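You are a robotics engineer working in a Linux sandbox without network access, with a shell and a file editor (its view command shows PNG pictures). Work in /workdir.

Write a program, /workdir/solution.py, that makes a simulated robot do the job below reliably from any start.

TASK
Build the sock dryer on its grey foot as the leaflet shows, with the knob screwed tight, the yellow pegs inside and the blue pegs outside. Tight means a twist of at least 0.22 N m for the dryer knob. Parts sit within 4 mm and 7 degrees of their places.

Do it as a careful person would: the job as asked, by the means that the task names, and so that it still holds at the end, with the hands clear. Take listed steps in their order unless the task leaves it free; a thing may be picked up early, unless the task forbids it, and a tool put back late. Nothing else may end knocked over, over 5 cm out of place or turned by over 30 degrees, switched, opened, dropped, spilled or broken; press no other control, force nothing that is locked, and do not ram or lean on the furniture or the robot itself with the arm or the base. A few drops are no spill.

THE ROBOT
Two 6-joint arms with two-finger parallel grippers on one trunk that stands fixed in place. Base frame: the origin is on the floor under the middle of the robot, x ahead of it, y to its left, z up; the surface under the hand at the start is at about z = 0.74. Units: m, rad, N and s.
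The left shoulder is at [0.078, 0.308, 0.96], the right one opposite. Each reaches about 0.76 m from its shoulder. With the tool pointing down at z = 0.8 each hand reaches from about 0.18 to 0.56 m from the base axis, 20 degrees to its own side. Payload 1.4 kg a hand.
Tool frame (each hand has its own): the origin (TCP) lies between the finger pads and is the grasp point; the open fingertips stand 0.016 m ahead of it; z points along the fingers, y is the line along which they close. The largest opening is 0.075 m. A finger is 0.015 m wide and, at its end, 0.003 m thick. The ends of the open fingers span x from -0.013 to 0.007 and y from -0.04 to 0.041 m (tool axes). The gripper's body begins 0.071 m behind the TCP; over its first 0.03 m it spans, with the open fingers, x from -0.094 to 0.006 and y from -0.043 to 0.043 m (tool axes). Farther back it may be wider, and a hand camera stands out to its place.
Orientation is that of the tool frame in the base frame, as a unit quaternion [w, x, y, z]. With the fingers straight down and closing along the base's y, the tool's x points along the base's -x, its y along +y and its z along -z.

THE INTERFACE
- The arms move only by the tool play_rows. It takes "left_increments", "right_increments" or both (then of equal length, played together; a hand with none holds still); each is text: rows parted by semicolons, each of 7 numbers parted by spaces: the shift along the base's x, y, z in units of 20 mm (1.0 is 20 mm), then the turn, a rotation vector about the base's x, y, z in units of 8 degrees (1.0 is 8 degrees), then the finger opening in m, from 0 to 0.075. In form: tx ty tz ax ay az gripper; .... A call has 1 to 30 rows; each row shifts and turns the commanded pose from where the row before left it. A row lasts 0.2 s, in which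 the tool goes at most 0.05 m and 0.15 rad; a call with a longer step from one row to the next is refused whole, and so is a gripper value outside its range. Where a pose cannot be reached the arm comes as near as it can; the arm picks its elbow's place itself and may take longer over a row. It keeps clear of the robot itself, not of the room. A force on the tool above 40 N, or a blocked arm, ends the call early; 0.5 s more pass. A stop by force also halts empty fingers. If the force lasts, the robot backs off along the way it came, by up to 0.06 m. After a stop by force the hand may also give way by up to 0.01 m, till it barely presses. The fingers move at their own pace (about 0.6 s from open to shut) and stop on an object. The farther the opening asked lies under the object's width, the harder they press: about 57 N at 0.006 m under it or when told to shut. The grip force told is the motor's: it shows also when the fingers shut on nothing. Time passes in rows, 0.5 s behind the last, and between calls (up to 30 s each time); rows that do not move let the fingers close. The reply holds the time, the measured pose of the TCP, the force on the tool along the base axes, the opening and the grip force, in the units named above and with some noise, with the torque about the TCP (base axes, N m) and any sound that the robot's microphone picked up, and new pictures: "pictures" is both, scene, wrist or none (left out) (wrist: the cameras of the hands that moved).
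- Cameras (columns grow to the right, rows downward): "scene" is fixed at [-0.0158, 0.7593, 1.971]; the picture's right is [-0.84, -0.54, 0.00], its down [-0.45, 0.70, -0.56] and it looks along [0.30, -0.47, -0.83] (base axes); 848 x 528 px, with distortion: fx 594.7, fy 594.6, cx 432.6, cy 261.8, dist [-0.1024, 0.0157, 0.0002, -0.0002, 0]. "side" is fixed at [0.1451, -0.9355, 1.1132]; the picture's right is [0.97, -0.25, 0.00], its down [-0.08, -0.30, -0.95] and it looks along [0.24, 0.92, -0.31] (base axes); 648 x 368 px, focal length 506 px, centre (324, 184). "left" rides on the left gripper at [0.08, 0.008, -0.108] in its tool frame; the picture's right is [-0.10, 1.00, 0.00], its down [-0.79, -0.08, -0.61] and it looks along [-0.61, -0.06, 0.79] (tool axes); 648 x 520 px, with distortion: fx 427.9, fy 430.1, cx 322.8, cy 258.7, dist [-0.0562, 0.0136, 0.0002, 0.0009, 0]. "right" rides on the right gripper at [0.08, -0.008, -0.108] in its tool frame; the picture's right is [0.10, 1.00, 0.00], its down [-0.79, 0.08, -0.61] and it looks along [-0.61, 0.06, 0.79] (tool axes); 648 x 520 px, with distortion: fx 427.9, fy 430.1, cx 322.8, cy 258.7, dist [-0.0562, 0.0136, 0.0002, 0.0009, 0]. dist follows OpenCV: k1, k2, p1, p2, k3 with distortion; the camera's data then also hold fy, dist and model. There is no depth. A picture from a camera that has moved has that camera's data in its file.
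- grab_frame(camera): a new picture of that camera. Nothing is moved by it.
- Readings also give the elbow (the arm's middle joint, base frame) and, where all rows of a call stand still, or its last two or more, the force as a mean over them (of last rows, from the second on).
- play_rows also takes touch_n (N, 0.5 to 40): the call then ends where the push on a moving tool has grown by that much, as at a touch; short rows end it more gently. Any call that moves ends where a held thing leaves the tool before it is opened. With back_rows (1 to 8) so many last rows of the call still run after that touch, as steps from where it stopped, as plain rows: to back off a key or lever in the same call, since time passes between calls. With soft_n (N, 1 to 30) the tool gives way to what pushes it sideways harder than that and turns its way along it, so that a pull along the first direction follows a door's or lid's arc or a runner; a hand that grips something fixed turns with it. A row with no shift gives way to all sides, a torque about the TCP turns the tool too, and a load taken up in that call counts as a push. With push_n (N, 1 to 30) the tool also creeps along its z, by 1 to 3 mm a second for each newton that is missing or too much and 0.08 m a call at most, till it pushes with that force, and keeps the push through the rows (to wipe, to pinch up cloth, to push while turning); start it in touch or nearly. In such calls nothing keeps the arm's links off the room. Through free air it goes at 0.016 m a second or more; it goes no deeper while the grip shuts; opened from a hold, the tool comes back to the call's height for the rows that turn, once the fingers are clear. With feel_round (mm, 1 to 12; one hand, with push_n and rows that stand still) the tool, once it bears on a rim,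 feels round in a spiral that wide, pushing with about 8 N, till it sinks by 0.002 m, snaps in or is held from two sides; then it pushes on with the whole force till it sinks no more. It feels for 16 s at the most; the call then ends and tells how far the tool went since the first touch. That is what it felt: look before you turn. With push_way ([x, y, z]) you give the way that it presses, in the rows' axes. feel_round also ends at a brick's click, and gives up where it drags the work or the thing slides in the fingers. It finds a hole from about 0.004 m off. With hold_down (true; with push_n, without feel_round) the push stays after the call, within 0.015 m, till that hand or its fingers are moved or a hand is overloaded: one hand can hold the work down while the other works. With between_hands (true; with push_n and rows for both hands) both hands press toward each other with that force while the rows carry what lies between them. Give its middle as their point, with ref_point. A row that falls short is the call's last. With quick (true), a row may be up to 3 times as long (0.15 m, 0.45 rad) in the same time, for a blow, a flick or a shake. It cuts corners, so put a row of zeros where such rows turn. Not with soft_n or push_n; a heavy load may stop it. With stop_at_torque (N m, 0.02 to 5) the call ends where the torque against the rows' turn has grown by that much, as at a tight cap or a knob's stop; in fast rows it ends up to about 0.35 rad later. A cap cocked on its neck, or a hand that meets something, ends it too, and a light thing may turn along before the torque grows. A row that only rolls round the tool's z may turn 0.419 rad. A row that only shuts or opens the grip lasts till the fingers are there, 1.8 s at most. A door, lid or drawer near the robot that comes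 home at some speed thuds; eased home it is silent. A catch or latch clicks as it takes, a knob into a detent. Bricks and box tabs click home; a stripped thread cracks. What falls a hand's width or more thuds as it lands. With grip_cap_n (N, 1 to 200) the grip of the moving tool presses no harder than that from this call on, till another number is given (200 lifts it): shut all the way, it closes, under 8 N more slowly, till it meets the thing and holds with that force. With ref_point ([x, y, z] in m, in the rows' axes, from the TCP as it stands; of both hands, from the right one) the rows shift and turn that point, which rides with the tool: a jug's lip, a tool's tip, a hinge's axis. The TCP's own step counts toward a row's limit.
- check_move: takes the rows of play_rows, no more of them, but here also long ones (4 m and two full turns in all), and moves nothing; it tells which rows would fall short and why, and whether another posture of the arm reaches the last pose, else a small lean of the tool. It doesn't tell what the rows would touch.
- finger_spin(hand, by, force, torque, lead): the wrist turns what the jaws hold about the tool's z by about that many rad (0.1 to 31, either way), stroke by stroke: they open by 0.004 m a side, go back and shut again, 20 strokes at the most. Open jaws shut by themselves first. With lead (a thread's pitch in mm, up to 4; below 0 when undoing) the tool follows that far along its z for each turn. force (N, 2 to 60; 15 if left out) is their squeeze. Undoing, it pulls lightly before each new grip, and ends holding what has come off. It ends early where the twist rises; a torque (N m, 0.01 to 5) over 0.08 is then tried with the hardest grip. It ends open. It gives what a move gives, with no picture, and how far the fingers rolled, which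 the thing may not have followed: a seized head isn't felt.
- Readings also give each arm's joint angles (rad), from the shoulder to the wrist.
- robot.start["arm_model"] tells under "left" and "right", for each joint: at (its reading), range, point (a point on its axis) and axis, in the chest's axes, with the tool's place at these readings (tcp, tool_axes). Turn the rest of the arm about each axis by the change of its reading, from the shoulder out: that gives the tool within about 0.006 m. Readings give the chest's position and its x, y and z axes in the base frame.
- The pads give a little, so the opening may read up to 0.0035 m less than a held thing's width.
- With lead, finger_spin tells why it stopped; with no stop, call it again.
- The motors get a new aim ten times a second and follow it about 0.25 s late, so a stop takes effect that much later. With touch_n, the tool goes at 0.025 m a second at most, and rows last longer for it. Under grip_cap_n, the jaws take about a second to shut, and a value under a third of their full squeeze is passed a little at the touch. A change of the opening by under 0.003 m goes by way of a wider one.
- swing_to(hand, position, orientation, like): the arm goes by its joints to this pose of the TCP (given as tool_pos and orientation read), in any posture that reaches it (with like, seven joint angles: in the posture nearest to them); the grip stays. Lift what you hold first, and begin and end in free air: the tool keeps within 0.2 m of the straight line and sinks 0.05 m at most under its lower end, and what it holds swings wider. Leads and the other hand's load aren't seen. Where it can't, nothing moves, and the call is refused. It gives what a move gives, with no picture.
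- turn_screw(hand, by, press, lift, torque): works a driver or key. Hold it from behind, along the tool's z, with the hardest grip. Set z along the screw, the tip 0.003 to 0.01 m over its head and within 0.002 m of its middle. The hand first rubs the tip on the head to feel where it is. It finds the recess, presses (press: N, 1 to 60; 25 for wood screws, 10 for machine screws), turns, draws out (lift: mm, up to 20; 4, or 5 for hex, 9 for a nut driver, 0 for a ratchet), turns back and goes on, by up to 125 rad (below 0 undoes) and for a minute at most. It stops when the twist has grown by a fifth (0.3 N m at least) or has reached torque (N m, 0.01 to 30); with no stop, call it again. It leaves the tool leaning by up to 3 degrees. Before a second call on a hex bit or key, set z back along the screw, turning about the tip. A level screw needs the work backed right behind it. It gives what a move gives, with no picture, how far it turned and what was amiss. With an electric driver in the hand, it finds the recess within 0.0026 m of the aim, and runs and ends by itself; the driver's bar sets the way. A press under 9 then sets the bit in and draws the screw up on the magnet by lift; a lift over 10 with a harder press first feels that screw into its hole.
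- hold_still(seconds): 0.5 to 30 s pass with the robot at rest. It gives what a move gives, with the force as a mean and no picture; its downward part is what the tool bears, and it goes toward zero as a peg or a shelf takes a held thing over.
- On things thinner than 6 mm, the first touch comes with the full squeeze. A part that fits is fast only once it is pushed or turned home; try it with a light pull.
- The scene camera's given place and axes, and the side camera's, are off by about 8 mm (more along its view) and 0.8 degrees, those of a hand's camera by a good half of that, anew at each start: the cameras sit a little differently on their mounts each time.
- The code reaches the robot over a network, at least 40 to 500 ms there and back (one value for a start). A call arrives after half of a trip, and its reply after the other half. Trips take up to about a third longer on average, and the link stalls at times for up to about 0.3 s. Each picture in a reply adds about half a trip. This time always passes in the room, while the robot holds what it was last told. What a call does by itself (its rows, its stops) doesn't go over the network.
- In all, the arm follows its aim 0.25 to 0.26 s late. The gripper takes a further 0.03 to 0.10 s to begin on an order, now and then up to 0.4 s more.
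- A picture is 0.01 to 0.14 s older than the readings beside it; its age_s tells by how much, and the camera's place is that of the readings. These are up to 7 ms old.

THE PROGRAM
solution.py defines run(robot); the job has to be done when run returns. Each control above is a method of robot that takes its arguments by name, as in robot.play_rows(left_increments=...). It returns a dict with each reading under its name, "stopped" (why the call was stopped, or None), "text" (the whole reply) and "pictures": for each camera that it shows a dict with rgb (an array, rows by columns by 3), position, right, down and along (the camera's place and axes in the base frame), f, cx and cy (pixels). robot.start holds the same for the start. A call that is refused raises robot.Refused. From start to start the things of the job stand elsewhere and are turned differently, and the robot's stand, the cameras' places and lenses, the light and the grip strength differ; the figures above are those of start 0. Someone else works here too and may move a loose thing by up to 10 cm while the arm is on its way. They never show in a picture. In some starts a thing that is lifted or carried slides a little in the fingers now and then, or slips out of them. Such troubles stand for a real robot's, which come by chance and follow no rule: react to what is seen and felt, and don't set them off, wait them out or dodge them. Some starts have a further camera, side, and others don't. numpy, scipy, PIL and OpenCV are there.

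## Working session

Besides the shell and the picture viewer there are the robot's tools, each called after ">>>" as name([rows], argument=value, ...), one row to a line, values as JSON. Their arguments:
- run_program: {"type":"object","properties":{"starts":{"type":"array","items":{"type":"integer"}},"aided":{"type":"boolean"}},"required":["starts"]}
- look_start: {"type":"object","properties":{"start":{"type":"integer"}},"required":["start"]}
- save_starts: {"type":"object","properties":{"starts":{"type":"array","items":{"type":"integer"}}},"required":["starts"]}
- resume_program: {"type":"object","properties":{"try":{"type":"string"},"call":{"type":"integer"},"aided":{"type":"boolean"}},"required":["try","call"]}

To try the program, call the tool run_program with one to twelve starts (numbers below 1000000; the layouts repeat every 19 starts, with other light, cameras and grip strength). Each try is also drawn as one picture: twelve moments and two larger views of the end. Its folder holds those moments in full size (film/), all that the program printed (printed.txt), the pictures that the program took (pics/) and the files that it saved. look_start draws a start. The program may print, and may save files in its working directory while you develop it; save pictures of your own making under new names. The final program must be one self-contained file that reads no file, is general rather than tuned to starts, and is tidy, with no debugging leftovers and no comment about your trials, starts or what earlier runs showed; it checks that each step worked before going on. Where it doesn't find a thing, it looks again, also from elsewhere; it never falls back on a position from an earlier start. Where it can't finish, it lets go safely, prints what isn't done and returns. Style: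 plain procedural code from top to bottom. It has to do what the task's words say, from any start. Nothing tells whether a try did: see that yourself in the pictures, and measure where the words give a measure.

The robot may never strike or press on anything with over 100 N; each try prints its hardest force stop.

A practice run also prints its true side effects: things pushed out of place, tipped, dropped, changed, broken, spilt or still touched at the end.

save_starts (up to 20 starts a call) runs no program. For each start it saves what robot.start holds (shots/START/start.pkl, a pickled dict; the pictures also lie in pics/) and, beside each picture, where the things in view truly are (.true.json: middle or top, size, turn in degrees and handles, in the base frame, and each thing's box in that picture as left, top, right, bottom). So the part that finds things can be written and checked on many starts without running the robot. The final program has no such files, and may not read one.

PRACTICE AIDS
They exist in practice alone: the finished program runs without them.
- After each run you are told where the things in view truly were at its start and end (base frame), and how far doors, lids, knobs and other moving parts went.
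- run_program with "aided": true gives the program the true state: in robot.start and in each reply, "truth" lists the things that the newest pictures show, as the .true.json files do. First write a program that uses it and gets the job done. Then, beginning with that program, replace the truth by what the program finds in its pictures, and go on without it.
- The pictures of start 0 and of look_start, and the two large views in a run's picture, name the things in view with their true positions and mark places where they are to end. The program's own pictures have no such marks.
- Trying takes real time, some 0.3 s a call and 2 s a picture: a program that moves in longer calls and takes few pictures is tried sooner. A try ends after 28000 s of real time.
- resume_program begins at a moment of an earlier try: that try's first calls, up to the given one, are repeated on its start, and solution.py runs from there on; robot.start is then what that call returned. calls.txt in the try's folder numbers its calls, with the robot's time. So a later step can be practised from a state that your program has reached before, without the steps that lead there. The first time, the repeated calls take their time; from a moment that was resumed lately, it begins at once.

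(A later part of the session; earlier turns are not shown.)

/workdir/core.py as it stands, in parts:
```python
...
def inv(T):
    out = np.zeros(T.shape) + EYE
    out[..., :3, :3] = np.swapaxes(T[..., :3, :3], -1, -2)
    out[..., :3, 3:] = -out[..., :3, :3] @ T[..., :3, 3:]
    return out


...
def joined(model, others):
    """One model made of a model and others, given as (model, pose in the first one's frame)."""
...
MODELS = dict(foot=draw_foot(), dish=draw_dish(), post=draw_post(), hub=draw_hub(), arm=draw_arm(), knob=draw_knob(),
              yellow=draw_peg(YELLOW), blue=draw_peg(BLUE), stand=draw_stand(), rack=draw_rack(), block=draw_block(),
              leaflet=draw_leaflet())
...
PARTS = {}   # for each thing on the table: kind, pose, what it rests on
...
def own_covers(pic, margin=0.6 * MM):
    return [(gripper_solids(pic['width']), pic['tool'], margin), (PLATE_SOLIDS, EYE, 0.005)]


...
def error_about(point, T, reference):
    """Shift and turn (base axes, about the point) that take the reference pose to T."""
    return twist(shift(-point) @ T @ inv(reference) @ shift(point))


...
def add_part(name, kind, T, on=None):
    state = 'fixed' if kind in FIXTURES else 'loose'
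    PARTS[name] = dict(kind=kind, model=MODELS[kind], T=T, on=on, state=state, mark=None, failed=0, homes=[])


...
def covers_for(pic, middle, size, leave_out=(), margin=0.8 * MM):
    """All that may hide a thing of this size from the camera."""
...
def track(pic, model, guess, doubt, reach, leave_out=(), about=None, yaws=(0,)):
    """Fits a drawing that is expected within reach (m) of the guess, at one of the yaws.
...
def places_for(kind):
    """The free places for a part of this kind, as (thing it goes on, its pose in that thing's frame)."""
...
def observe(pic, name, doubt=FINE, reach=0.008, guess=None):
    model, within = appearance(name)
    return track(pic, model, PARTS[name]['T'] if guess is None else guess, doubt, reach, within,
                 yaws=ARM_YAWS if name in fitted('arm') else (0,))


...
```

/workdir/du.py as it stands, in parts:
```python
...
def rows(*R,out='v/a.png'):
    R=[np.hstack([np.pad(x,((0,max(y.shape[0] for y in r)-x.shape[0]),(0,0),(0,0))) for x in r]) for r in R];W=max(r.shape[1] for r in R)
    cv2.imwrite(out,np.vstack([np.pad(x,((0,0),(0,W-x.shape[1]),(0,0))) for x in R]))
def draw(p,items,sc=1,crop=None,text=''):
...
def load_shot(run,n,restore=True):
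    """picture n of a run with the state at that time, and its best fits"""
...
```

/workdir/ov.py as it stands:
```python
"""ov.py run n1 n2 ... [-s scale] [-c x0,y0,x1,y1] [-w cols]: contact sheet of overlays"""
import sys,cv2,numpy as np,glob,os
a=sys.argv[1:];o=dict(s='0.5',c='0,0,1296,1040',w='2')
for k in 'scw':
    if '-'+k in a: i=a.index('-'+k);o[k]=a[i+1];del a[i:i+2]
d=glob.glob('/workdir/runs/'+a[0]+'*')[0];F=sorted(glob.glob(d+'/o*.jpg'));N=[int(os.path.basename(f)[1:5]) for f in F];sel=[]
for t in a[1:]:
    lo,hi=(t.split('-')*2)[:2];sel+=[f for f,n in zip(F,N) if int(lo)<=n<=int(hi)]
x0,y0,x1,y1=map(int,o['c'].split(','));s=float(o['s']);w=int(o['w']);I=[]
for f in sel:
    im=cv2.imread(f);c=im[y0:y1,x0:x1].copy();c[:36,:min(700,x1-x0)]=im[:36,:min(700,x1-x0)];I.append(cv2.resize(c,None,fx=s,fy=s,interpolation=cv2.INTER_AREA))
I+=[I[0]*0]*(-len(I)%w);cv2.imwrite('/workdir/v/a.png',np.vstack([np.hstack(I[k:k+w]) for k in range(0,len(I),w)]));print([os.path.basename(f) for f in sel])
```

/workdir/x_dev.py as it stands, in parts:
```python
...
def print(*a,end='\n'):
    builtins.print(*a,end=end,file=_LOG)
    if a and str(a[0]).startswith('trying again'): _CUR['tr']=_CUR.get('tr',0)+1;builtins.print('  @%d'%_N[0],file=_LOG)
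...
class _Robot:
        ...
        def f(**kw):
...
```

```bash
cd /workdir && cat src/30_vision.py && sed -n 1,130p src/15_models.py
```

```text
# ---------------------------------------------------------------- fitting drawings to pictures

VAGUE = np.diag(np.repeat([0.05, 0.5], 3) ** -2)
NO_FIT = dict(score=0, match=0, count=0, shown=0, evidence=-99, lead=-99, marks=np.zeros((0, 5)))


def ramp(value, low, high):
    return np.clip((value - low) / (high - low), 0, 1)


def chroma(rgb, blur):
    g = np.log(cv2.GaussianBlur(rgb.astype(np.float32), (0, 0), blur) + 4)
    return g[..., 0] - g[..., 1], g[..., 2] - g[..., 1]


def layers(pic):
    """The picture's tones (times 50) and how much each pixel has of each colour (0 to 255)."""
    if 'layers' not in pic:
        g = np.sqrt(pic['rgb'].astype(np.float32) / 255 + 0.01) * 100
        tones = g @ np.array([[1 / 3, 1.5, 0.75], [1 / 3, -1.5, 0.75], [1 / 3, 0, -1.5]], np.float32)
        a, b = (c - np.float32(t) for c, t in zip(chroma(pic['rgb'], 0.9), HANDS[pic['hand']]['table_colour']))
        teal = ramp(-a, 0.12, 0.3) * ramp(b, 0.26, 0.19)
        plain = ramp(a + b, 0.05, 0.12) * ramp(np.abs(a - 0.08), 0.16, 0.1) * ramp(np.abs(b - 0.13), 0.19, 0.14)
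        yellow = ramp(-b, 0.5, 0.75) * ramp(a, 0, 0.1)
        blue = ramp(b, 0.25, 0.4) * ramp(-a, 0, 0.12)
        wood = ramp(a, 0.15, 0.24) * ramp(-b, 0.05, 0.15) * (1 - yellow)
        colours = [teal, plain, yellow, blue, wood, np.maximum(yellow, blue)]
        pic['layers'] = ((cv2.GaussianBlur(tones, (0, 0), 0.6) * 50).astype(np.int16),
                         (np.array(colours) * 255).astype(np.uint8))
    return pic['layers']


def project(pic, X):
    """Pixels of the points X, given in the camera's frame."""
    x, y = (X[..., k] / np.maximum(X[..., 2], 1e-4) for k in (0, 1))
    k1, k2, p1, p2 = pic.get('dist', np.zeros(5))[:4]
    r2 = np.minimum(x * x + y * y, 2.0)
    s = 1 + k1 * r2 + k2 * r2 * r2
    return np.stack([pic['f'] * (x * s + 2 * p1 * x * y + p2 * (r2 + 2 * x * x)) + pic['cx'],
                     pic.get('fy', pic['f']) * (y * s + p1 * (r2 + 2 * y * y) + 2 * p2 * x * y) + pic['cy']], -1)


def sight_line(pic, uv):
    K = np.array([[pic['f'], 0, pic['cx']], [0, pic.get('fy', pic['f']), pic['cy']], [0, 0, 1.0]])
    xy = cv2.undistortPoints(np.array([[uv]], float), K, np.array(pic.get('dist', np.zeros(5)), float))
    return np.r_[xy.ravel(), 1]


def in_picture(pic, X, uv, border=3):
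    height, width = pic['rgb'].shape[:2]
    return (X[..., 2] > 0.02) & (uv > border).all(-1) & (uv < [width - 1 - border, height - 1 - border]).all(-1)


def hidden(eye, X, solids, grow=-0.0003):
    """Which of the points X have one of the solids between them and the eye."""
    ray = X - eye
    out = np.zeros(len(X), bool)
    for planes in solids:
        speed = ray @ planes[:, :3].T
        speed[np.abs(speed) < 1e-12] = 1e-12
        t = -(planes[:, :3] @ eye + planes[:, 3] - grow) / speed
        entry, leave = np.where(speed < 0, t, 0).max(1), np.where(speed > 0, t, 9).min(1)
        out |= (entry < leave) & (entry < 1 - 0.001 / norm(ray)) & (leave > 0)
    return out


def covered(pic, X, covers):
    """Which points (base frame) are behind one of the covers: (solids, pose, margin)."""
    out = np.zeros(len(X), bool)
    for solids, T, grow in covers:
        back = inv(T)
        out[~out] = hidden(carry(back, pic['T'][:3, 3]), carry(back, X[~out]), solids, grow)
    return out


def outline(pic, model, T, covers):
    """The model's visible edge points: rows, points (part frame), pixels, outward normals, whether a crease."""
    E = model['edges']
    along, A, B, radius, kind = E[:, 3:6], E[:, 6:9], E[:, 9:12], E[:, 12:13], E[:, 13]
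    view = inv(pic['T']) @ T
    eye = inv(view)[:3, 3]
    v = unit(eye - E[:, :3])
    a, b, end_on = (A * v).sum(1), (B * v).sum(1), (along * v).sum(1)
    out = unit(np.cross(along, v))
    out *= np.where(kind == ROUND, A[:, 0], np.sign((out * (A + B)).sum(1)))[:, None]
    toward = unit(v - along * end_on[:, None])
    s = np.clip(radius / np.maximum(((eye - E[:, :3]) * toward).sum(1), 1e-4)[:, None], 0, 0.9)
    crease = (a > 0) & (b > 0) & (kind != ROUND)
    X = E[:, :3] + radius * np.where(crease[:, None], unit(A + B), out * np.sqrt(1 - s * s) + toward * s)
    uv = project(pic, carry(view, X))
    facing = np.choose(kind.astype(int), [np.maximum(a, b), 1, np.minimum(a, b) - 0.12, -a * b]) > 0
    rows = np.nonzero(facing & (np.abs(end_on) < 0.97) & in_picture(pic, carry(view, X), uv))[0]
    rows = rows[~hidden(eye, X[rows], model['solids'])]
    rows = rows[~covered(pic, carry(T, X[rows]), covers)]
    X, uv = X[rows], uv[rows]
    tangent, outward = (project(pic, carry(view, X + 1e-4 * d[rows])) - uv for d in (along, out))
    normal = unit(tangent[:, ::-1] * [1, -1])
    normal *= np.where((outward * normal).sum(1) < 0, -1, 1)[:, None]
    return rows, X, uv, normal, crease[rows]


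def colour_at(pic, colour, uv):
    maps = layers(pic)[1]
    u, v = (np.clip(uv[..., k].round().astype(int), 0, maps.shape[2 - k] - 1) for k in (0, 1))
    return maps[colour, v, u] / 255


def nearest_edges(pic, uv, normal, colour, crease, span):
    """For each point: the offset of the likeliest edge along its normal, and how far to trust it."""
    s = np.arange(-span - 1.5, span + 1.6, 0.5)
    across = uv[:, None] + s[None, :, None] * normal[:, None]
    tones = 0
    for k in (-1.5, 0, 1.5):
        at = (across + k * (normal[:, ::-1] * [1, -1])[:, None]).astype(np.float32)
        tones = tones + cv2.remap(layers(pic)[0], at[..., 0], at[..., 1], cv2.INTER_LINEAR,
                                  borderMode=cv2.BORDER_REPLICATE) / 150
    slope = norm(tones[:, 2:] - tones[:, :-2])
    inside, outside = (colour_at(pic, colour[:, None], across[:, 2:-2] + k * normal[:, None]) for k in (-2.2, 2.2))
    liking = (0.3 + 0.7 * inside) * (1 - 0.4 * outside * ~crease[:, None])
    peak = (slope[:, 1:-1] >= slope[:, 2:]) & (slope[:, 1:-1] > slope[:, :-2])
    merit = peak * np.sqrt(np.minimum(slope[:, 1:-1], 12)) * liking * np.exp(-0.5 * (s[2:-2] / (0.6 * span)) ** 2)
    k, r = merit.argmax(1), np.arange(len(uv))
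    before, top, after = slope[r, k], slope[r, k + 1], slope[r, k + 2]
    offset = s[k + 2] + np.clip(0.25 * (before - after) / np.minimum(before - 2 * top + after, -1e-6), -0.5, 0.5)
    return offset, ramp(top, 0.5, 2.5) * (merit.max(1) > 0), inside[r, k]


def fit(pic, model, guess, axes, doubt, covers, start=None, spans=(6, 4, 3, 2, 2)):
    """Refines a pose. doubt: how far the guess may be off along and about the axes of the frame 'axes'."""
    to_camera, from_part = inv(pic['T']) @ axes, inv(axes) @ guess
    x = np.zeros(6) if start is None else twist(inv(axes) @ start @ inv(from_part))
    prior = np.diag(np.asarray(doubt, float) ** -2)
    for span in spans:
        rows, X, uv, normal, crease = outline(pic, model, axes @ delta(x) @ from_part, covers)
        if len(rows) < 12:
            return dict(NO_FIT, T=guess)
        offset, trust, inside = nearest_edges(pic, uv, normal, model['edges'][rows, 14].astype(int), crease, span)
        J = np.array([((project(pic, carry(to_camera @ delta(x + e) @ from_part, X)) - uv) * normal).sum(1) / 1e-6
                      for e in np.eye(6) * 1e-6]).T
        share, step = np.where(crease, 0.35, 1.0), np.zeros(6)
        for power in (1, 1, 2, 2):
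            misses = (J @ step - offset) / (0.25 * span)
            weight = 0.5 * trust * share * (0.4 + 0.6 * inside) / (1 + misses ** 2) ** power
            H = J.T @ (J * weight[:, None])
            step = np.linalg.solve(H + prior, J.T @ (weight * offset) - prior @ x)
        x = x + step
    good = ramp(np.abs(J @ step - offset), 1.3, 0.6) * ramp(trust, 0, 0.4) * share
    unbiased = x + np.linalg.solve(H + VAGUE, J.T @ (weight * (offset - J @ step)))
    tinted = (good * (0.3 + 0.7 * ramp(inside, 0, 0.5))).sum()
    spill = (colour_at(pic, model['edges'][rows, 14].astype(int), uv + 4 * normal) * ~crease).sum()
    return dict(T=axes @ delta(x) @ from_part, score=tinted / share.sum(), match=good.sum() / share.sum(),
                count=good.sum(),
                evidence=0.85 * (good.sum() + tinted) - 0.7 * share.sum() - 1.5 * spill,
                lead=2 * good.sum() - share.sum(),
                shown=len(rows), marks=np.c_[uv, normal, 2 * good - share], strain=np.sqrt(x @ prior @ x), axes=axes,
                spread=np.linalg.inv(H + prior), unbiased=axes @ delta(unbiased) @ from_part, information=H + VAGUE)


def advantage(a, b):
    """How much better the picture bears out fit a than fit b, where their drawings differ."""
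    gains = []
    for own, other in ((a['marks'], b['marks']), (b['marks'], a['marks'])):
        apart = own[:, None, :2] - other[:, :2]
        parallel = np.abs(own[:, 2:4] @ other[:, 2:4].T) > 0.9
        shared = parallel & (np.abs((apart * other[:, 2:4]).sum(2)) < 2.5) & (norm(apart) < 12)
        gains.append(own[~shared.any(1), 4].sum())
    return gains[0] - gains[1]


def scan(pic, model, poses, reach, covers):
    """Slides each pose over the picture by up to reach pixels; gives (match, pose), the best first."""
    drawn = [(T, outline(pic, model, T, covers)) for T in poses]
    drawn = [(T, o) for T, o in drawn if len(o[0]) >= 12]
    if not drawn:
        return []
    tones, colours = layers(pic)
    pixels = np.vstack([o[2] for _, o in drawn])
    corner = pixels.min(0).astype(int) - 5 - reach
    size = pixels.max(0).astype(int) + 6 + reach - corner
    used = np.unique(model['edges'][:, 14]).astype(int)
    move = np.c_[np.eye(2), -corner].astype(np.float32)
    patch = cv2.warpAffine(tones, move, tuple(size), borderMode=cv2.BORDER_REPLICATE).astype(np.float32) / 50
    patch = cv2.GaussianBlur(patch, (0, 0), 0.8)
    gx, gy = cv2.Sobel(patch, -1, 1, 0, scale=1 / 8), cv2.Sobel(patch, -1, 0, 1, scale=1 / 8)
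    power = (gx * gx + gy * gy).sum(2)
    gain = 1 / ((np.sqrt(power) + 1e-3) * (np.sqrt(power) + 1.5))
    tint = cv2.warpAffine(colours[used].max(0), move, tuple(size)).astype(np.float32) / 255
    field = np.dstack([(gx * gx - gy * gy).sum(2) * gain, 2 * (gx * gy).sum(2) * gain, tint])
    field = cv2.GaussianBlur(field, (0, 0), 1.0)
    found = []
    for T, (_, X, uv, normal, crease) in drawn:
        stencil = np.zeros((*(size - 2 * reach)[::-1], 3), np.float32)
        share = np.where(crease, 0.35, 1.0)
        for layer, side, value in ((0, 0, normal[:, 0] ** 2 - normal[:, 1] ** 2), (1, 0, 2 * normal.prod(1)),
                                   (2, -2.5, 0.5), (2, 3, -0.25 * ~crease)):
            u, v = (uv + side * normal - corner - reach).round().astype(int).T
            np.add.at(stencil[..., layer], (v, u), value * share / (share.sum() + 15))
        _, match, _, at = cv2.minMaxLoc(cv2.matchTemplate(field, stencil, cv2.TM_CCORR))
        middle = carry(inv(pic['T']) @ T, X.mean(0))
        moved = sight_line(pic, project(pic, middle) + at - reach) * middle[2]
        found.append((match, shift(pic['T'][:3, :3] @ (moved - middle)) @ T))
    return sorted(found, key=lambda f: -f[0])


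def take_picture(hand, pic=None):
    """A new picture of the hand's camera, with the camera's pose as well as it is known."""
    pic = dict(pic or STATE['robot'].grab_frame(camera=hand)['pictures'][hand], hand=hand)
    read = delta(twist(frame(pic['right'], pic['down'], pic['along'], pic['position']))) @ inv(CAMERA_MOUNT[hand])
    take_reading(hand, joints(hand, read))
    pic.update(q=HANDS[hand]['q'], width=HANDS[hand]['width'], other_tool=tool(OTHER[hand]),
               other_width=HANDS[OTHER[hand]]['width'])
    return place_camera(pic)


def place_camera(pic):
    pic['tool'] = tool_at(pic['hand'], pic['q'])
    pic['T'] = pic['tool'] @ HANDS[pic['hand']]['mount']
    return pic


def in_view(pic, points, covers):
    """Pixels of the points (base frame), and which of them are in view."""
    X = carry(inv(pic['T']), points)
    uv = project(pic, X)
    seen = in_picture(pic, X, uv) & (norm(X) < 0.62)
    seen[seen] = ~covered(pic, points[seen], covers)
    return uv, seen


def own_covers(pic, margin=0.6 * MM):
    return [(gripper_solids(pic['width']), pic['tool'], margin), (PLATE_SOLIDS, EYE, 0.005)]


def learn_table_colour(hand, pictures):
    """Colours are judged against the bare table's."""
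    grid = np.mgrid[0.2:0.62:0.01, -0.55:0.55:0.01, TABLE:TABLE + 0.5].reshape(3, -1).T
    samples = []
    for pic in pictures:
        uv, seen = in_view(pic, grid, own_covers(pic, 2 * MM))
        u, v = uv[seen].astype(int).T
        samples.append(np.stack([c[v, u] for c in chroma(pic['rgb'], 1.5)], -1))
    samples = np.vstack(samples)
    colour = max(samples[::25], key=lambda s: (norm(samples - s) < 0.04).sum())
    HANDS[hand]['table_colour'] = np.median(samples[norm(samples - colour) < 0.06], axis=0)


def learn_mount(hand, pictures):
    """Finds from the fingers' outline how the camera sits on the gripper."""
    fits = []
    for pic in pictures:
        model = draw_fingers(pic['width'])
        _, start = scan(pic, model, [pic['tool'] @ shift(UP * z) for z in np.arange(-16, 17, 2) * MM], 40, [])[0]
        found = fit(pic, model, pic['tool'], pic['T'], [0.006] * 3 + [0.005] * 3, [], start)
        fits.append((found['score'], twist(inv(found['T']) @ pic['T'])))
    fits.sort(key=lambda f: -f[0])
    HANDS[hand]['mount'] = delta(np.median([f[1] for f in fits[:3]], axis=0))


# ---------------------------------------------------------------- drawings of the parts (mm)
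# An edge row holds: point, direction, the normals of its two faces, rounding radius, type, colour.

CONVEX, ROUND, CONCAVE, SMOOTH = range(4)
TEAL, PLAIN, YELLOW, BLUE, WOOD, YELLOW_OR_BLUE = range(6)
CORNERS = np.array([[1, 1], [-1, 1], [-1, -1], [1, -1.0]])
FACES = np.array([[0, 1, 0], [-1, 0, 0], [0, -1, 0], [1, 0, 0.0]])


def line(a, b, face_a, face_b, count, radius=0, kind=CONVEX):
    a, b = np.array(a, float), np.array(b, float)
    margin = min(1 / norm(b - a), 0.2)
    s = margin + (1 - 2 * margin) * (np.arange(count) + 0.5) / count
    return np.c_[a + s[:, None] * (b - a),
                 np.tile([*unit(b - a), *unit(face_a), *unit(face_b), radius, kind], (count, 1))]


def circle(r, z, face_a, face_b, count, radius=0, kind=CONVEX):
    """The faces are given as (outward, upward)."""
    angle = (np.arange(count) + 0.5) * 2 * np.pi / count
    out = np.c_[np.cos(angle), np.sin(angle), 0 * angle]
    return np.c_[out * r + UP * z, np.cross(UP, out), unit(out * face_a[0] + UP * face_a[1]),
                 unit(out * face_b[0] + UP * face_b[1]), np.tile([radius, kind], (count, 1))]


def flanks(r, z0, z1, count):
    return np.vstack([line(UP * z0, UP * z1, [s, 0, 0], [s, 0, 0], count, r, ROUND) for s in (1, -1)])


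def rectangle(middle, hx, hy, z):
    return np.c_[CORNERS * [hx, hy] + middle, [z] * 4]


def hole(middle, hx, hy, z, up=1, count=5):
    c = rectangle(middle, hx, hy, z)
    return np.vstack([line(c[i], c[(i + 1) % 4], UP * up, -FACES[i], count) for i in range(4)])


def column(levels, counts, bottom=0, top=0, radius=0):
    """Rectangular sections (hx, hy, z) from the bottom up; bottom and top give the points on each end edge."""
    rings = [rectangle((0, 0), hx - radius, hy - radius, z) for hx, hy, z in levels]
    rings[0][:, 2] += radius
    rings[-1][:, 2] -= radius
    faces = [[np.cross(a[(i + 1) % 4] - a[i], b[i] - a[i]) for i in range(4)] for a, b in zip(rings, rings[1:])]
    rows = []
    for i in range(4):
        rows += [line(a[i], b[i], f[i], f[i - 1], n, radius) for a, b, f, n in zip(rings, rings[1:], faces, counts)]
        rows += [line(rings[k][i], rings[k][(i + 1) % 4], faces[k][i], UP * up, n, radius)
                 for k, up, n in ((0, -1, bottom), (-1, 1, top)) if n]
    return np.vstack(rows)


def hull(points):
    """The bounding planes of a convex solid, in metres."""
    return np.unique(ConvexHull(np.array(points, float)).equations.round(6), axis=0) * [1, 1, 1, MM]


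def box(x, y, hx, hy, z0, z1, count):
    edges = column([(hx, hy, z0), (hx, hy, z1)], (3,), count, count)
    edges[:, :2] += x, y
    return edges


def block_corners(block):
    x, y, hx, hy, *levels = block
    angle = np.arange(16) * np.pi / 8
    plan = CORNERS * [hx, hy] + (x, y) if hy > 0 else np.c_[x + hx * np.cos(angle), y + hx * np.sin(angle)]
    return np.array([(*p, z) for p in plan for z in levels])


def make_model(colour, edges, blocks):
    """A block (x, y, hx, hy, z0, z1) is a box; with hy = 0 a drum of radius hx; with hy < 0 a ring of bore -hy."""
    rows = np.vstack(edges)
    rows[:, [0, 1, 2, 12]] *= MM
    points = np.vstack([block_corners(b) * MM for b in blocks] or [rows[:, :3]])
    middle = (points.min(0) + points.max(0)) / 2
    return dict(edges=np.c_[rows, np.full(len(rows), colour)],
                solids=[hull(block_corners(b)) for b in blocks if b[3] >= 0],
                blocks=np.array(blocks, float) * MM, colour=colour, middle=middle, size=norm(points - middle).max())


def joined(model, others):
    """One model made of a model and others, given as (model, pose in the first one's frame)."""
    edges, solids = [model['edges']], list(model['solids'])
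    for other, T in others:
        E = other['edges'].copy()
        E[:, :3], E[:, 3:6] = carry(T, E[:, :3]), E[:, 3:6] @ T[:3, :3].T
        flat = E[:, 13] != ROUND
        E[flat, 6:12] = np.c_[E[flat, 6:9] @ T[:3, :3].T, E[flat, 9:12] @ T[:3, :3].T]
        edges.append(E)
        solids += [planes @ inv(T) for planes in other['solids']]
    return dict(model, edges=np.vstack(edges), solids=solids)


def draw_foot():
    return make_model(PLAIN, [circle(66.5, 15, (1, 0), (0, 1), 80, 3.5), circle(17, 52, (1, 0), (0, 1), 36),
                              flanks(17, 18.5, 52, 10), circle(17, 18.5, (1, 0), (0, 1), 24, kind=CONCAVE),
                              circle(70, 0, (1, 0), (0, -1), 50), hole((0, 0), 8.3, 8.3, 52, count=7)],
                      [(0, 0, 68, 0, 0, 18), (0, 0, 17, 0, 18, 52)])


def ring_solids(bore, r, z0, z1, count):
    piece = [(bore, 0), (bore, 1), (r, 0), (r, 1 / 3), (r, 2 / 3), (r, 1)]
    return [hull([turn(2, (k + s) * 2 * np.pi / count)[:3, 0] * out + UP * z for out, s in piece for z in (z0, z1)])
            for k in range(count)]


def draw_dish():
    model = make_model(TEAL, [circle(118.5, 14, (1, -0.6), (0, 1), 130),
                              circle(106.5, 3.2, (-1, 0.6), (0, 1), 50, kind=CONCAVE),
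                              circle(23.15, 26, (1, 0), (0, 1), 50), circle(17.8, 26, (-1, 0), (0, 1), 40),
                              circle(23.15, 3.2, (1, 0), (0, 1), 30, kind=CONCAVE), flanks(23.15, 3.2, 26, 6)],
                       [(0, 0, 23.1, 0, 3, 26), (0, 0, 118, 0, 0, 3), (0, 0, 118.5, -108, 0, 14)])
    return dict(model, solids=ring_solids(18.7, 23.1, 0, 26, 10) + ring_solids(23, 118, 0, 3, 6))


def draw_post():
    brim = rectangle((0, 0), 8, 8, 2)
    return make_model(PLAIN, [column([(6, 6, 0), (8, 8, 2), (8, 8, 177)], (1, 45), 3, 5),
                              *[line(brim[i], brim[(i + 1) % 4], FACES[i], FACES[i] - UP, 7) for i in range(4)],
                              column([(6, 6, 177), (6, 6, 194), (4.7, 4.7, 196)], (6, 1), top=3),
                              flanks(3.5, 196, 216, 5)],
                      [(0, 0, 8, 8, 2, 177), (0, 0, 6, 6, 177, 195), (0, 0, 3.5, 0, 195, 218)])


def draw_hub():
    pockets = [hole((s * 18.1, 0), 3.9, 4.9, 22, count=4) for s in (1, -1)]
    pockets += [hole((0, s * 18.1), 4.9, 3.9, 22, count=4) for s in (1, -1)]
```

```bash
cd /workdir && python ov.py 024_start103 159-170 -s 0.4 -w 3
```

```text
['o0159.jpg', 'o0162.jpg', 'o0164.jpg', 'o0166.jpg', 'o0168.jpg', 'o0169.jpg', 'o0170.jpg']
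```

View /workdir/v/a.png

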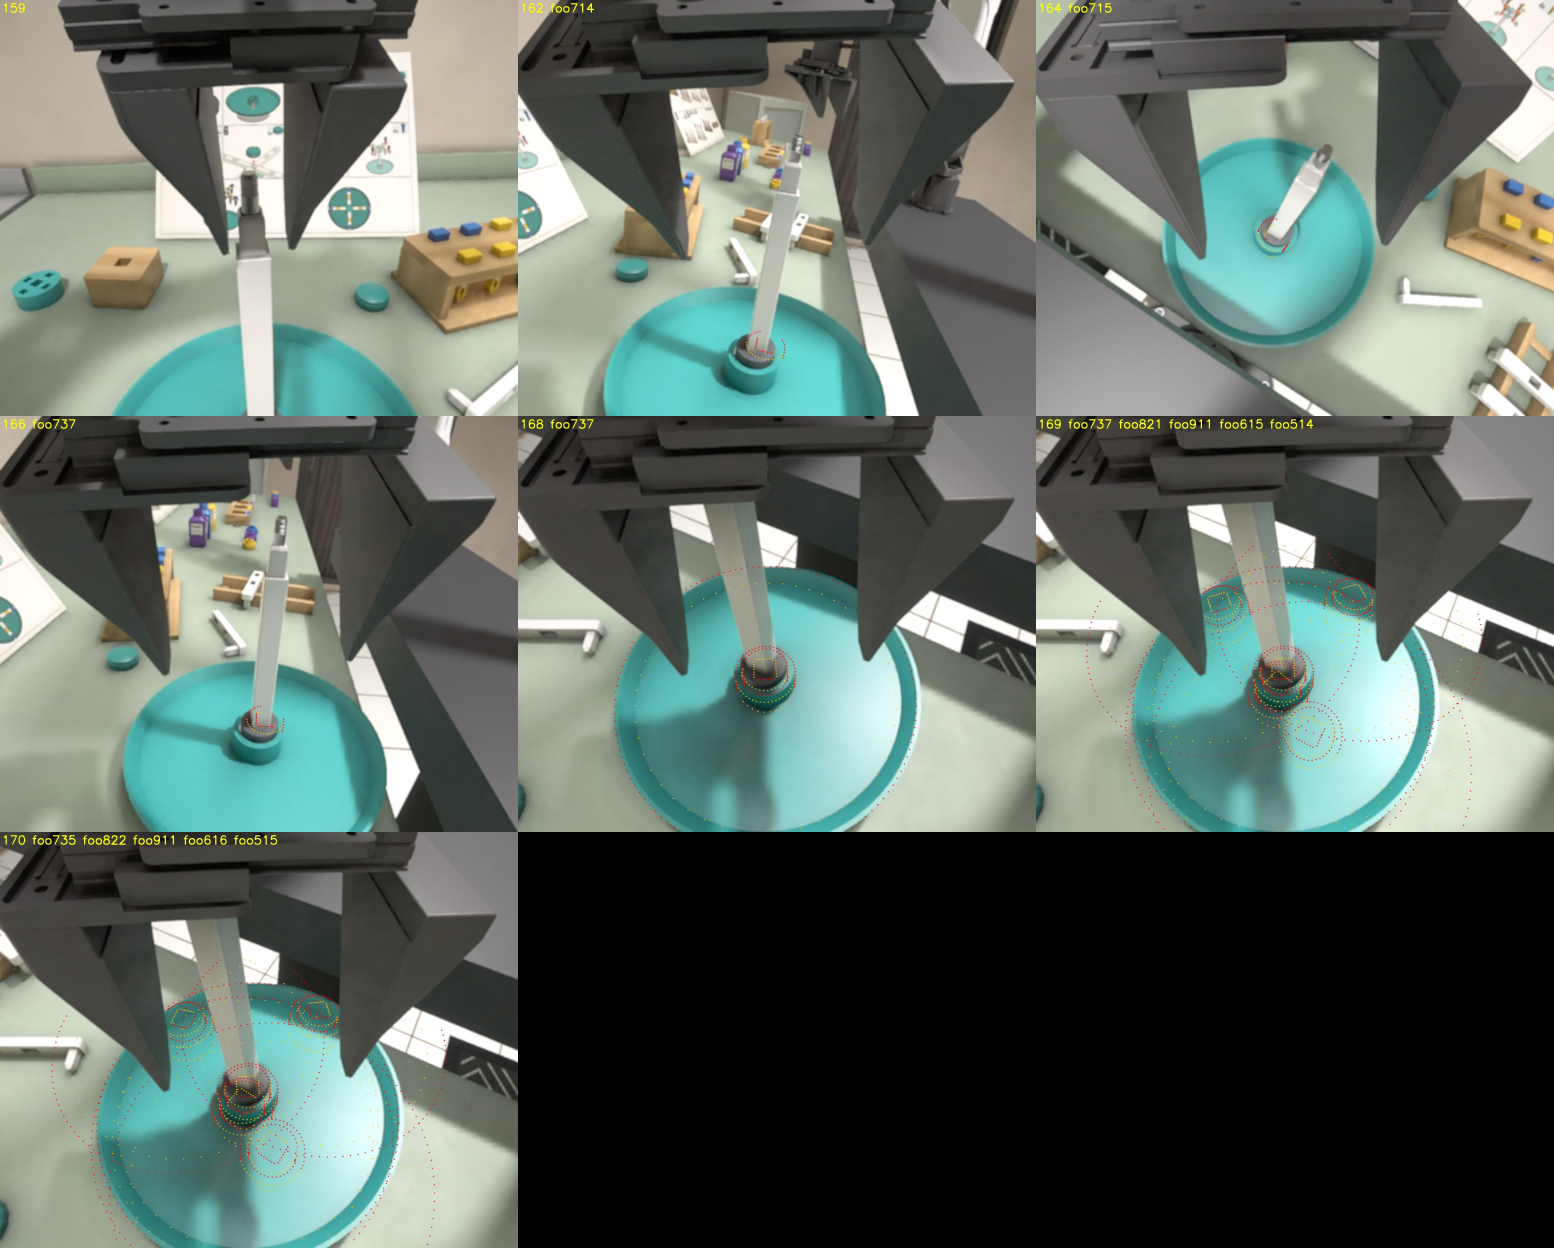

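```bash
cd /workdir && cat > t90.py <<'E'
from du import *
R=[]
for n in (159,162,164,166,168):
    p,_=load_shot('024_start103',n)
    if 'post' not in PARTS:
        add_part('post','post',PARTS['foot']['T']@places_for('post')[0][1],'foot');PARTS['post'].update(state='fitted',place=places_for('post')[0])
    print(n,{k:v['state'] for k,v in PARTS.items() if v['state']!='loose'})
    F=PARTS['foot']['T'];seat=inv(F)@PARTS['dish']['T']
    m=joined(MODELS['foot'],[(MODELS['dish'],seat)])
    a=track(p,m,F,[0.004]*3+[0.02,0.02,0.05],0.008,['foot','dish'])
    d=observe(p,'dish',[0.004]*3+[0.02,0.02,0.05])
    o=observe(p,'post',[0.004]*3+[0.02,0.02,0.05])
    for k,f,T in(('both',a,F),('dish',d,PARTS['dish']['T']),('post',o,PARTS['post']['T'])):
        print('  ',k,'%.2f %.2f n%d'%(f['score'],f['match'],f['count']),(error_about(T[:3,3],f['T'],T)*[1e3,1e3,1e3,57,57,57]).round(1))
    R.append(draw(p,[(m,a['T'],covers_for(p,F[:3,3],.15,['foot','dish'])),(MODELS['post'],o['T'],own_covers(p))],1.2,text=str(n)))
rows(R[1:3],R[3:5])
E
python t90.py
```

```text
159 {'dish': 'fitted', 'stand': 'fixed', 'block': 'fixed', 'post': 'fitted', 'leaflet': 'fixed', 'rack': 'fixed'}
   both 0.89 0.91 n53 [ 5.7  3.   0.2  0.  -0.9  0. ]
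   dish 0.91 0.92 n52 [ 5.1  2.9  0.2  0.1 -1.   0. ]
   post 0.82 0.83 n78 [ 2.5  2.6  2.3 -0.3  0.6  0.4]
162 {'dish': 'fitted', 'stand': 'fixed', 'block': 'fixed', 'post': 'fitted', 'leaflet': 'fixed', 'rack': 'fixed'}
   both 0.66 0.70 n124 [11.6  5.7 -5.3  0.5 -0.5  0. ]
   dish 0.74 0.75 n98 [11.6  5.9 -5.   0.5 -0.4 -0. ]
   post 0.50 0.58 n64 [11.2  0.4  0.2  0.1 -0.3 -0.6]
164 {'dish': 'fitted', 'stand': 'fixed', 'block': 'fixed', 'post': 'fitted', 'leaflet': 'fixed', 'rack': 'fixed'}
   both 0.83 0.88 n177 [11.9  7.2 -2.7  0.5 -0.2  0.2]
   dish 0.88 0.92 n147 [11.9  7.  -2.8  0.5 -0.2 -0. ]
   post 0.72 0.73 n81 [4.9 5.9 0.5 0.3 0.  0.3]
166 {'dish': 'fitted', 'stand': 'fixed', 'block': 'fixed', 'post': 'fitted', 'leaflet': 'fixed', 'rack': 'fixed'}
   both 0.63 0.66 n132 [11.7  5.2 -4.2  0.3 -0.5  0. ]
   dish 0.70 0.70 n105 [11.6  5.3 -4.   0.4 -0.5 -0. ]
   post 0.45 0.55 n63 [ 8.9 -0.4 -1.1 -0.   0.3 -1.1]
168 {'dish': 'fitted', 'stand': 'fixed', 'block': 'fixed', 'leaflet': 'fixed', 'rack': 'fixed', 'post': 'fitted'}
   both 0.37 0.39 n78 [ 7.5  1.  -2.   0.5  0.5 -0. ]
   dish 0.46 0.47 n70 [ 7.8  0.8 -3.1  0.8 -0.4 -0. ]
   post 0.11 0.15 n10 [ 3.5 -5.1  0.  -0.2 -0.2 -0.2]
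```

View /workdir/v/a.png

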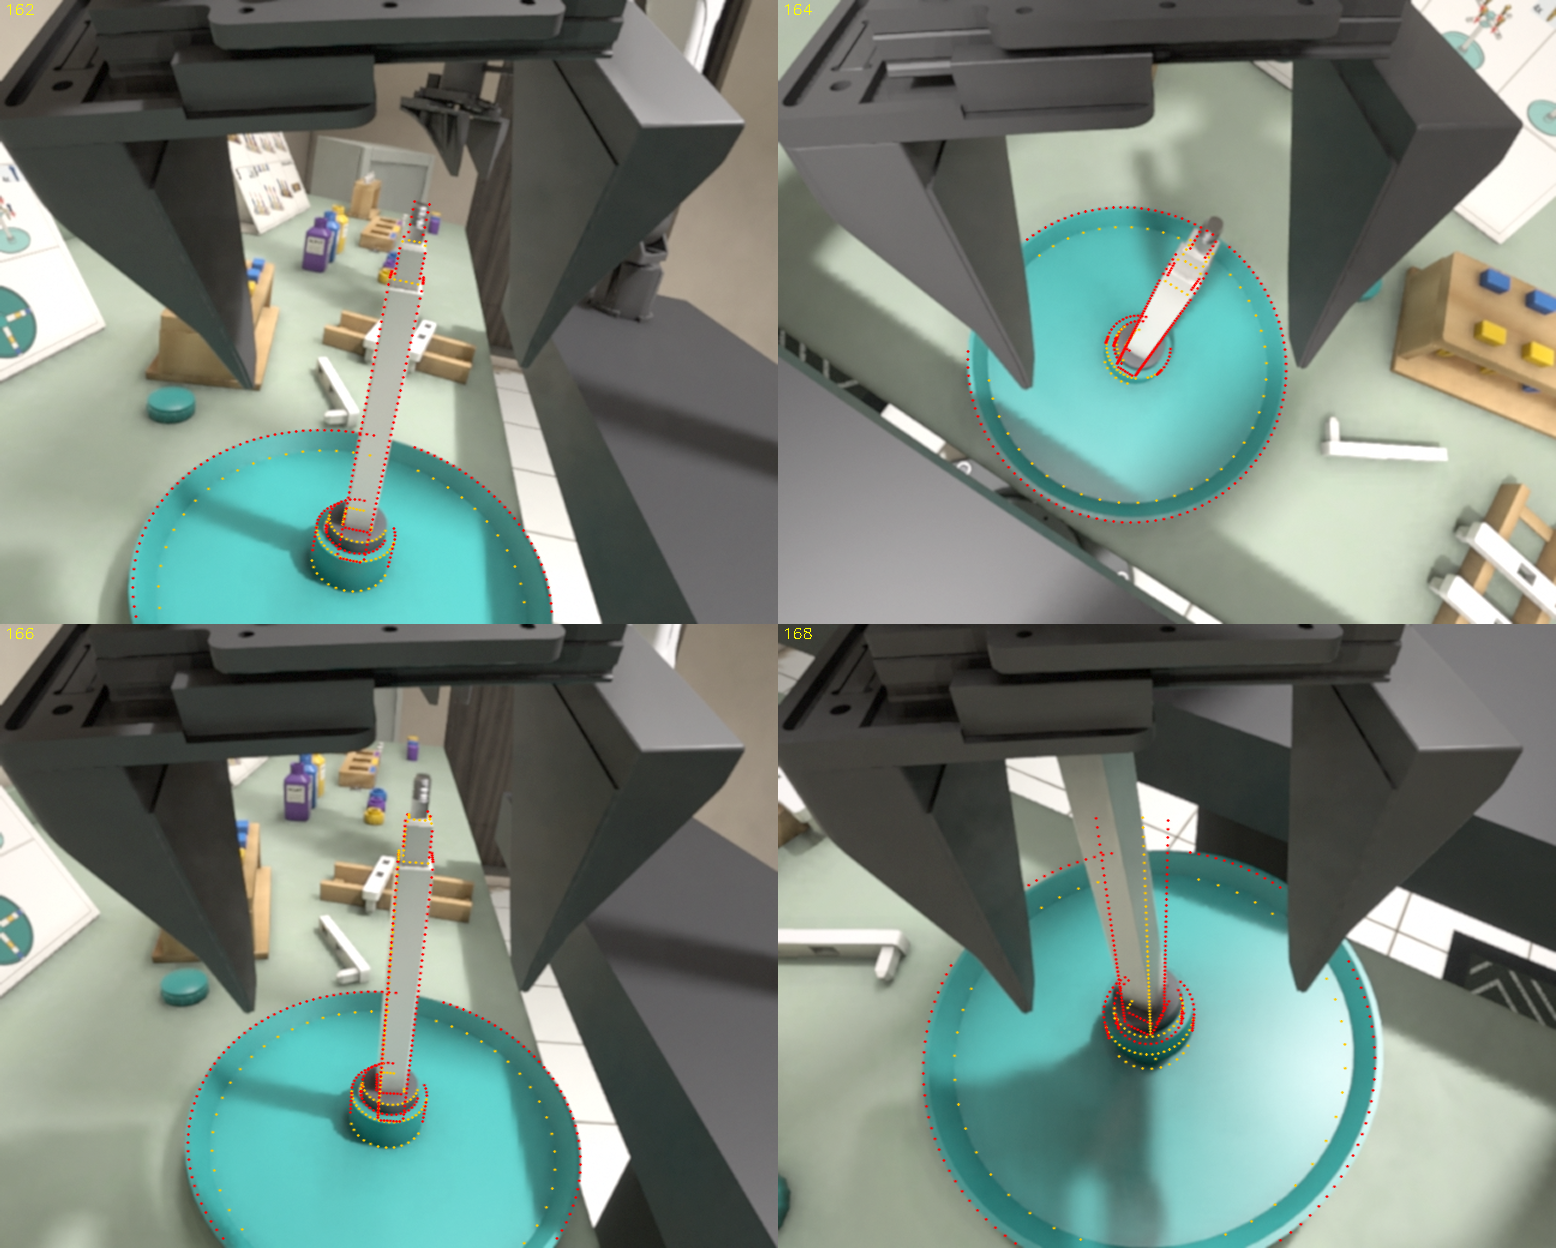

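```bash
cd /workdir && cat src/40_room.py | sed -n 1,207p; grep -n "def set_pose" -A12 src/*.py; grep -n "^FITS" -A8 src/*.py
```

```text
# ---------------------------------------------------------------- keeping clear of things
# The hand and what it holds are balls (x, y, z, radius); all else is blocks.

FINGER_ROWS = [(14.5, -5.5, 5, 1.5), (9, -10.5, 4.3, 2), (2, -15, 3.7, 2.6), (-6, -22, 3, 3.3), (-15, -29, 2, 4.5),
               (-26, -38, 0, 6.8), (-39, -52, -3, 9.5), (-54, -74, -6, 12.5)]
FINGER_BALLS = [(x, s * r, z, r) for s in (1, -1) for z, a, b, r in FINGER_ROWS for x in np.linspace(a, b, 4)]
BODY_BALLS = [(x, y, -75, 15) for x in (-74, -54, -34, -14) for y in (-36, -12, 12, 36)]
BODY_BALLS += [(x, y, z, 6) for x in (-88, 0) for y in (-38, 38) for z in (-76, -96)]
BODY_BALLS += [(-44, 0, -112, 48), (-44, 0, -165, 46), (82, 0, -118, 24), (48, 0, -118, 18), (17, 0, -113, 20)]
HAND_BALLS = np.array(FINGER_BALLS + BODY_BALLS) * MM
FINGER_SIDES = np.r_[np.sign(HAND_BALLS[:len(FINGER_BALLS), 1]), np.zeros(len(BODY_BALLS))]
FOREARM_BALLS = np.outer(np.linspace(0, 1, 6), [-0.06, 0, 0.245])
MOTOR_BALLS = np.array([(-0.072, 0, 0.078), (-0.068, 0, 0.04), (-0.035, 0, 0.035)])
ABOVE_GRIPPER = slice(len(HAND_BALLS) - 5, None)
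# the table, the wall, the robot's plate, column and shoulders, and the neighbours' things to the left and right
ROOM = np.array([(500, 0, 600, 1500, 500, 740), (1040, 0, 200, 1500, 500, 1800), np.add(PLATE, (0, 0, 9, 0, -5, 0)),
                 (0, 0, 60, 0, 800, 1800),
                 (60, 300, 55, 0, 800, 1000), (60, -300, 55, 0, 800, 1000), (500, 950, 600, 300, 500, 800),
                 (500, -910, 600, 300, 500, 840)]) * MM
HOME = {hand: pointing([0.24, 0.46 * s, 0.97], 35 * DEG * s, 0) for hand, s in SIDE.items()}
JOINT_REACH = np.array([0.45, 0.45, 0.4, 0.3, 0.22, 0.12])
DRAWN_IN = np.array([0, -0.15, 1.5, 1.0, 1.57, 0])   # joint angles that hold the hand high


def stuffing(model):
    """Balls that fill a model."""
    if 'balls' not in model:
        balls = []
        for x, y, hx, hy, z0, z1 in model['blocks']:
            half = np.array([hx, hy if hy > 0 else hx, (z1 - z0) / 2])
            r = min(half.min(), 0.008)
            pitch = max(1.5 * r, 0.17 * min(half[:2]))
            grid = np.stack(np.meshgrid(*[np.linspace(r - h, h - r, int(np.ceil(2 * (h - r) / pitch - 0.2)) + 1)
                                          for h in half]), -1).reshape(-1, 3)
            if hy <= 0:
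                out = norm(grid[:, :2])
                grid = (grid * np.c_[np.tile(np.minimum(1, (hx - r) / (out + 1e-9))[:, None], 2),
                                     np.ones(len(out))])[out >= -hy]
            balls.append(np.c_[grid + [x, y, (z0 + z1) / 2], np.full(len(grid), r)])
        model['balls'] = np.vstack(balls)
    return model['balls']


def gripper_balls(T, opening):
    """Centres and radii of the gripper's balls at the tool poses T."""
    spread = np.multiply.outer(np.asarray(opening) / 2, FINGER_SIDES)[..., None] * [0, 1, 0]
    return carry(T, HAND_BALLS[:, :3] + spread), HAND_BALLS[:, 3]


def load_balls(name, T):
    balls = stuffing(PARTS[name]['model'])
    return carry(T, balls[:, :3]), balls[:, 3]


def together(*sets):
    return np.concatenate([s[0] for s in sets], -2), np.concatenate([s[1] for s in sets])


def arm_balls(hand, q, T, opening):
    _, fore, wrist, _ = links(hand, q)
    return together(gripper_balls(T, opening), (carry(fore, FOREARM_BALLS), np.full(len(FOREARM_BALLS), 0.05)),
                    (carry(wrist, MOTOR_BALLS), np.full(len(MOTOR_BALLS), 0.037)))


def present_balls(hand, q):
    """The arm at the joint angles q, with its present opening and load."""
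    H, T = HANDS[hand], tool_at(hand, q)
    balls = arm_balls(hand, q, T, H['width'])
    return together(balls, load_balls(H['holds'], T @ H['grasp'])) if H['holds'] else balls


def block_distance(blocks, points):
    best = np.full(points.shape[:-1], 9.0)
    for x, y, hx, hy, z0, z1 in blocks:
        dx, dy, c = points[..., 0] - x, points[..., 1] - y, np.abs(points[..., 2] - (z0 + z1) / 2) - (z1 - z0) / 2
        if hy > 0:
            a, b = np.abs(dx) - hx, np.abs(dy) - hy
        else:
            a = np.hypot(dx, dy) - hx
            b = -hy - hx - a if hy < 0 else a * 0 - 1
        outside = np.sqrt(np.maximum(a, 0) ** 2 + np.maximum(b, 0) ** 2 + np.maximum(c, 0) ** 2)
        best = np.minimum(best, outside + np.minimum(np.maximum(np.maximum(a, b), c), 0))
    return best


def gap_to(balls, model, T):
    """For each pose, the gap between the balls and a thing; gaps over 5 cm all count the same."""
    centres, radii = balls
    gaps = np.full(centres.shape[:-1], 0.05)
    near = ((centres - carry(T, model['middle'])) ** 2).sum(-1) < (model['size'] + 0.05 + radii) ** 2
    if near.any():
        distances = block_distance(model['blocks'], carry(inv(T), centres[near]))
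        gaps[near] = distances - np.broadcast_to(radii, near.shape)[near]
    return np.minimum(gaps.min(-1), 0.05)


def gap_between(balls, others):
    """The same for two sets of balls."""
    (a, ra), (b, rb) = balls, others
    square = (a * a).sum(-1)[..., :, None] + (b * b).sum(-1)[..., None, :] - 2 * a @ np.swapaxes(b, -1, -2)
    return np.minimum((np.sqrt(np.maximum(square, 0)) - ra[:, None] - rb).min((-1, -2)), 0.05)


def clearance(balls, ignore=(), room=ROOM):
    gaps = [gap_to(balls, part['model'], part['T']) for name, part in PARTS.items()
            if name not in ignore and part['state'] != 'held']
    return np.min(gaps + [(block_distance(room, balls[0]) - balls[1]).min(-1, initial=0.05)], 0)


def gap_to_other_hand(hand, balls):
    """The robot wants more room between its own arms than the balls say."""
    return gap_between(balls, present_balls(OTHER[hand], HANDS[OTHER[hand]]['q'])) - 0.004


def travel_gap(hand, q):
    balls = present_balls(hand, q)
    return np.minimum(clearance(balls), gap_to_other_hand(hand, balls))


def route(hand, goal, margin):
    """Corners of a free joint path to the goal, or None. Two trees of free ways grow from its ends till they meet."""
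    ends = np.array([HANDS[hand]['q'], goal])
    end_gaps, end_places = travel_gap(hand, ends), tool_at(hand, ends)[:, :3, 3]

    def free_part(a, b):
        """The points from a toward b that can be reached, and whether b is among them."""
        way = np.linspace(a, b, int(np.abs((b - a) * JOINT_REACH).sum() / 0.014) + 3)
        for first in range(1, len(way), 16):
            q = way[first:first + 16]
            away = norm(tool_at(hand, q)[:, None, :3, 3] - end_places)
            free = travel_gap(hand, q) >= np.minimum(margin, (end_gaps - 0.0015 + 8 * margin * away).min(1))
            if not free.all():
                return way[:first + free.argmin()], False
        return way, True

    def grow(tree, target):
        nearest = min(tree, key=lambda way: norm((way[-1] - target) * JOINT_REACH))
        points, arrived = free_part(nearest[-1], target)
        branches = [[*nearest, q] for q in (points[::-6] if arrived else points[-2:0:-6])]
        tree += branches
        return branches[0] if branches else None, arrived

    if free_part(*ends)[1]:
        return list(ends)
    random, trees = STATE['random'], [[[q]] for q in ends]
    targets = ends[0] + np.clip(random.uniform(-0.3, 1.3, (500, 1)), 0, 1) * (ends[1] - ends[0])
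    targets += random.uniform(0, 1, (500, 1)) * (DRAWN_IN - targets) * [0, 1, 1, 0.5, 0.5, 0]
    targets += random.normal(size=(500, 6)) * [0.3, 0.3, 0.3, 0.35, 0.25, 0.3] * np.linspace(0.6, 2, 500)[:, None]
    for k, target in enumerate(targets[slack(targets) > 0.04]):
        out, _ = grow(trees[k % 2], target)
        back, met = grow(trees[1 - k % 2], out[-1]) if out else (None, False)
        if met:
            way = out + back[-2::-1]
            return cut_corners(way[::-1] if k % 2 else way, lambda a, b: free_part(a, b)[1])
    return None


def cut_corners(way, is_free):
    for _ in range(2):
        points = [q for a, b in zip(way, way[1:]) for q in np.linspace(b, a, 4, endpoint=False)[::-1]]
        way, first = [way[0]], 0
        while first < len(points):
            first = next((k for k in range(len(points) - 1, first, -1) if is_free(way[-1], points[k])), first) + 1
            way.append(points[first - 1])
        way.reverse()
    return way


def travel(hand, T, may_park=True):
    """Takes the tool to the pose T by a free way; an idle hand that is in the way is parked first."""
    goal, other = joints_for(hand, T), OTHER[hand]
    if slack(goal) < 0:
        raise Trouble('out of reach')
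    may_park = may_park and not HANDS[other]['holds'] and not parked(other)
    corners = None
    if not may_park or gap_to_other_hand(hand, present_balls(hand, goal)) > 0.012:
        corners = route(hand, goal, 0.022)
    if corners is None and may_park:
        park(other)
    if corners is None and travel_gap(hand, goal) < -0.007:
        raise Trouble('no room at the goal')
    for margin in (0.022, 0.012, 0.005):
        corners = corners or route(hand, goal, margin)
    if corners is None:
        raise Trouble('no free way')
    legs = [paced(hand, leg, 0.026 if HANDS[hand]['holds'] else 0.036) for leg in zip(corners, corners[1:])]
    stopped = follow({hand: np.vstack([np.vstack([leg, leg[-1]]) for leg in legs])})
    if stopped:
        raise Trouble('stopped on the way: %s' % stopped)


def make_way(hand, path):
    """Parks the other hand if it is idle and the path leads toward it."""
    gaps = gap_to_other_hand(hand, present_balls(hand, np.array(path)))
    if gaps.min() < min(0.02, gaps[0] - 0.001) and not HANDS[OTHER[hand]]['holds']:
        park(OTHER[hand])


def parked(hand):
    return norm(tool(hand)[:3, 3] - HOME[hand][:3, 3]) < 0.03


def park(hand):
    if not parked(hand):
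        travel(hand, HOME[hand], may_park=False)
src/35_calibrate.py:19:def set_pose(name, T):
src/35_calibrate.py-20-    """Moves a thing together with all that rests on it."""
src/35_calibrate.py-21-    change = T @ inv(PARTS[name]['T'])
src/35_calibrate.py-22-    PARTS[name]['T'] = T
src/35_calibrate.py-23-    for other, part in PARTS.items():
src/35_calibrate.py-24-        if part['on'] == name:
src/35_calibrate.py-25-            set_pose(other, change @ part['T'])
src/35_calibrate.py-26-
src/35_calibrate.py-27-
src/35_calibrate.py-28-def new_mark(name, doubt=ON_TABLE):
src/35_calibrate.py-29-    part = PARTS[name]
src/35_calibrate.py-30-    part['mark'] = dict(T=part['T'], first=part['T'], middle=middle_of(part), doubt=doubt)
src/35_calibrate.py-31-
src/60_plan.py:74:FITS = dict(foot=(0, (0, 0, 0), 0), dish=(0.0335, (0, 0, 0), 5), post=(0.036, (0, 0, 0), 12),
src/60_plan.py-75-            hub=(0.041, (0, 0, 0), 15),
src/60_plan.py-76-            arm=(0.02, (0, 0, -0.02), 15), knob=(0.009, (0, 0, 0), 20),
src/60_plan.py-77-            yellow=(0.052, (0, 0, -0.052), 25), blue=(0.052, (0, 0, -0.052), 25))
src/60_plan.py-78-
src/60_plan.py-79-
src/60_plan.py-80-def grips(kind):
src/60_plan.py-81-    """The grips that leave the fingers clear of the part itself."""
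src/60_plan.py-82-    model = MODELS[kind]
```

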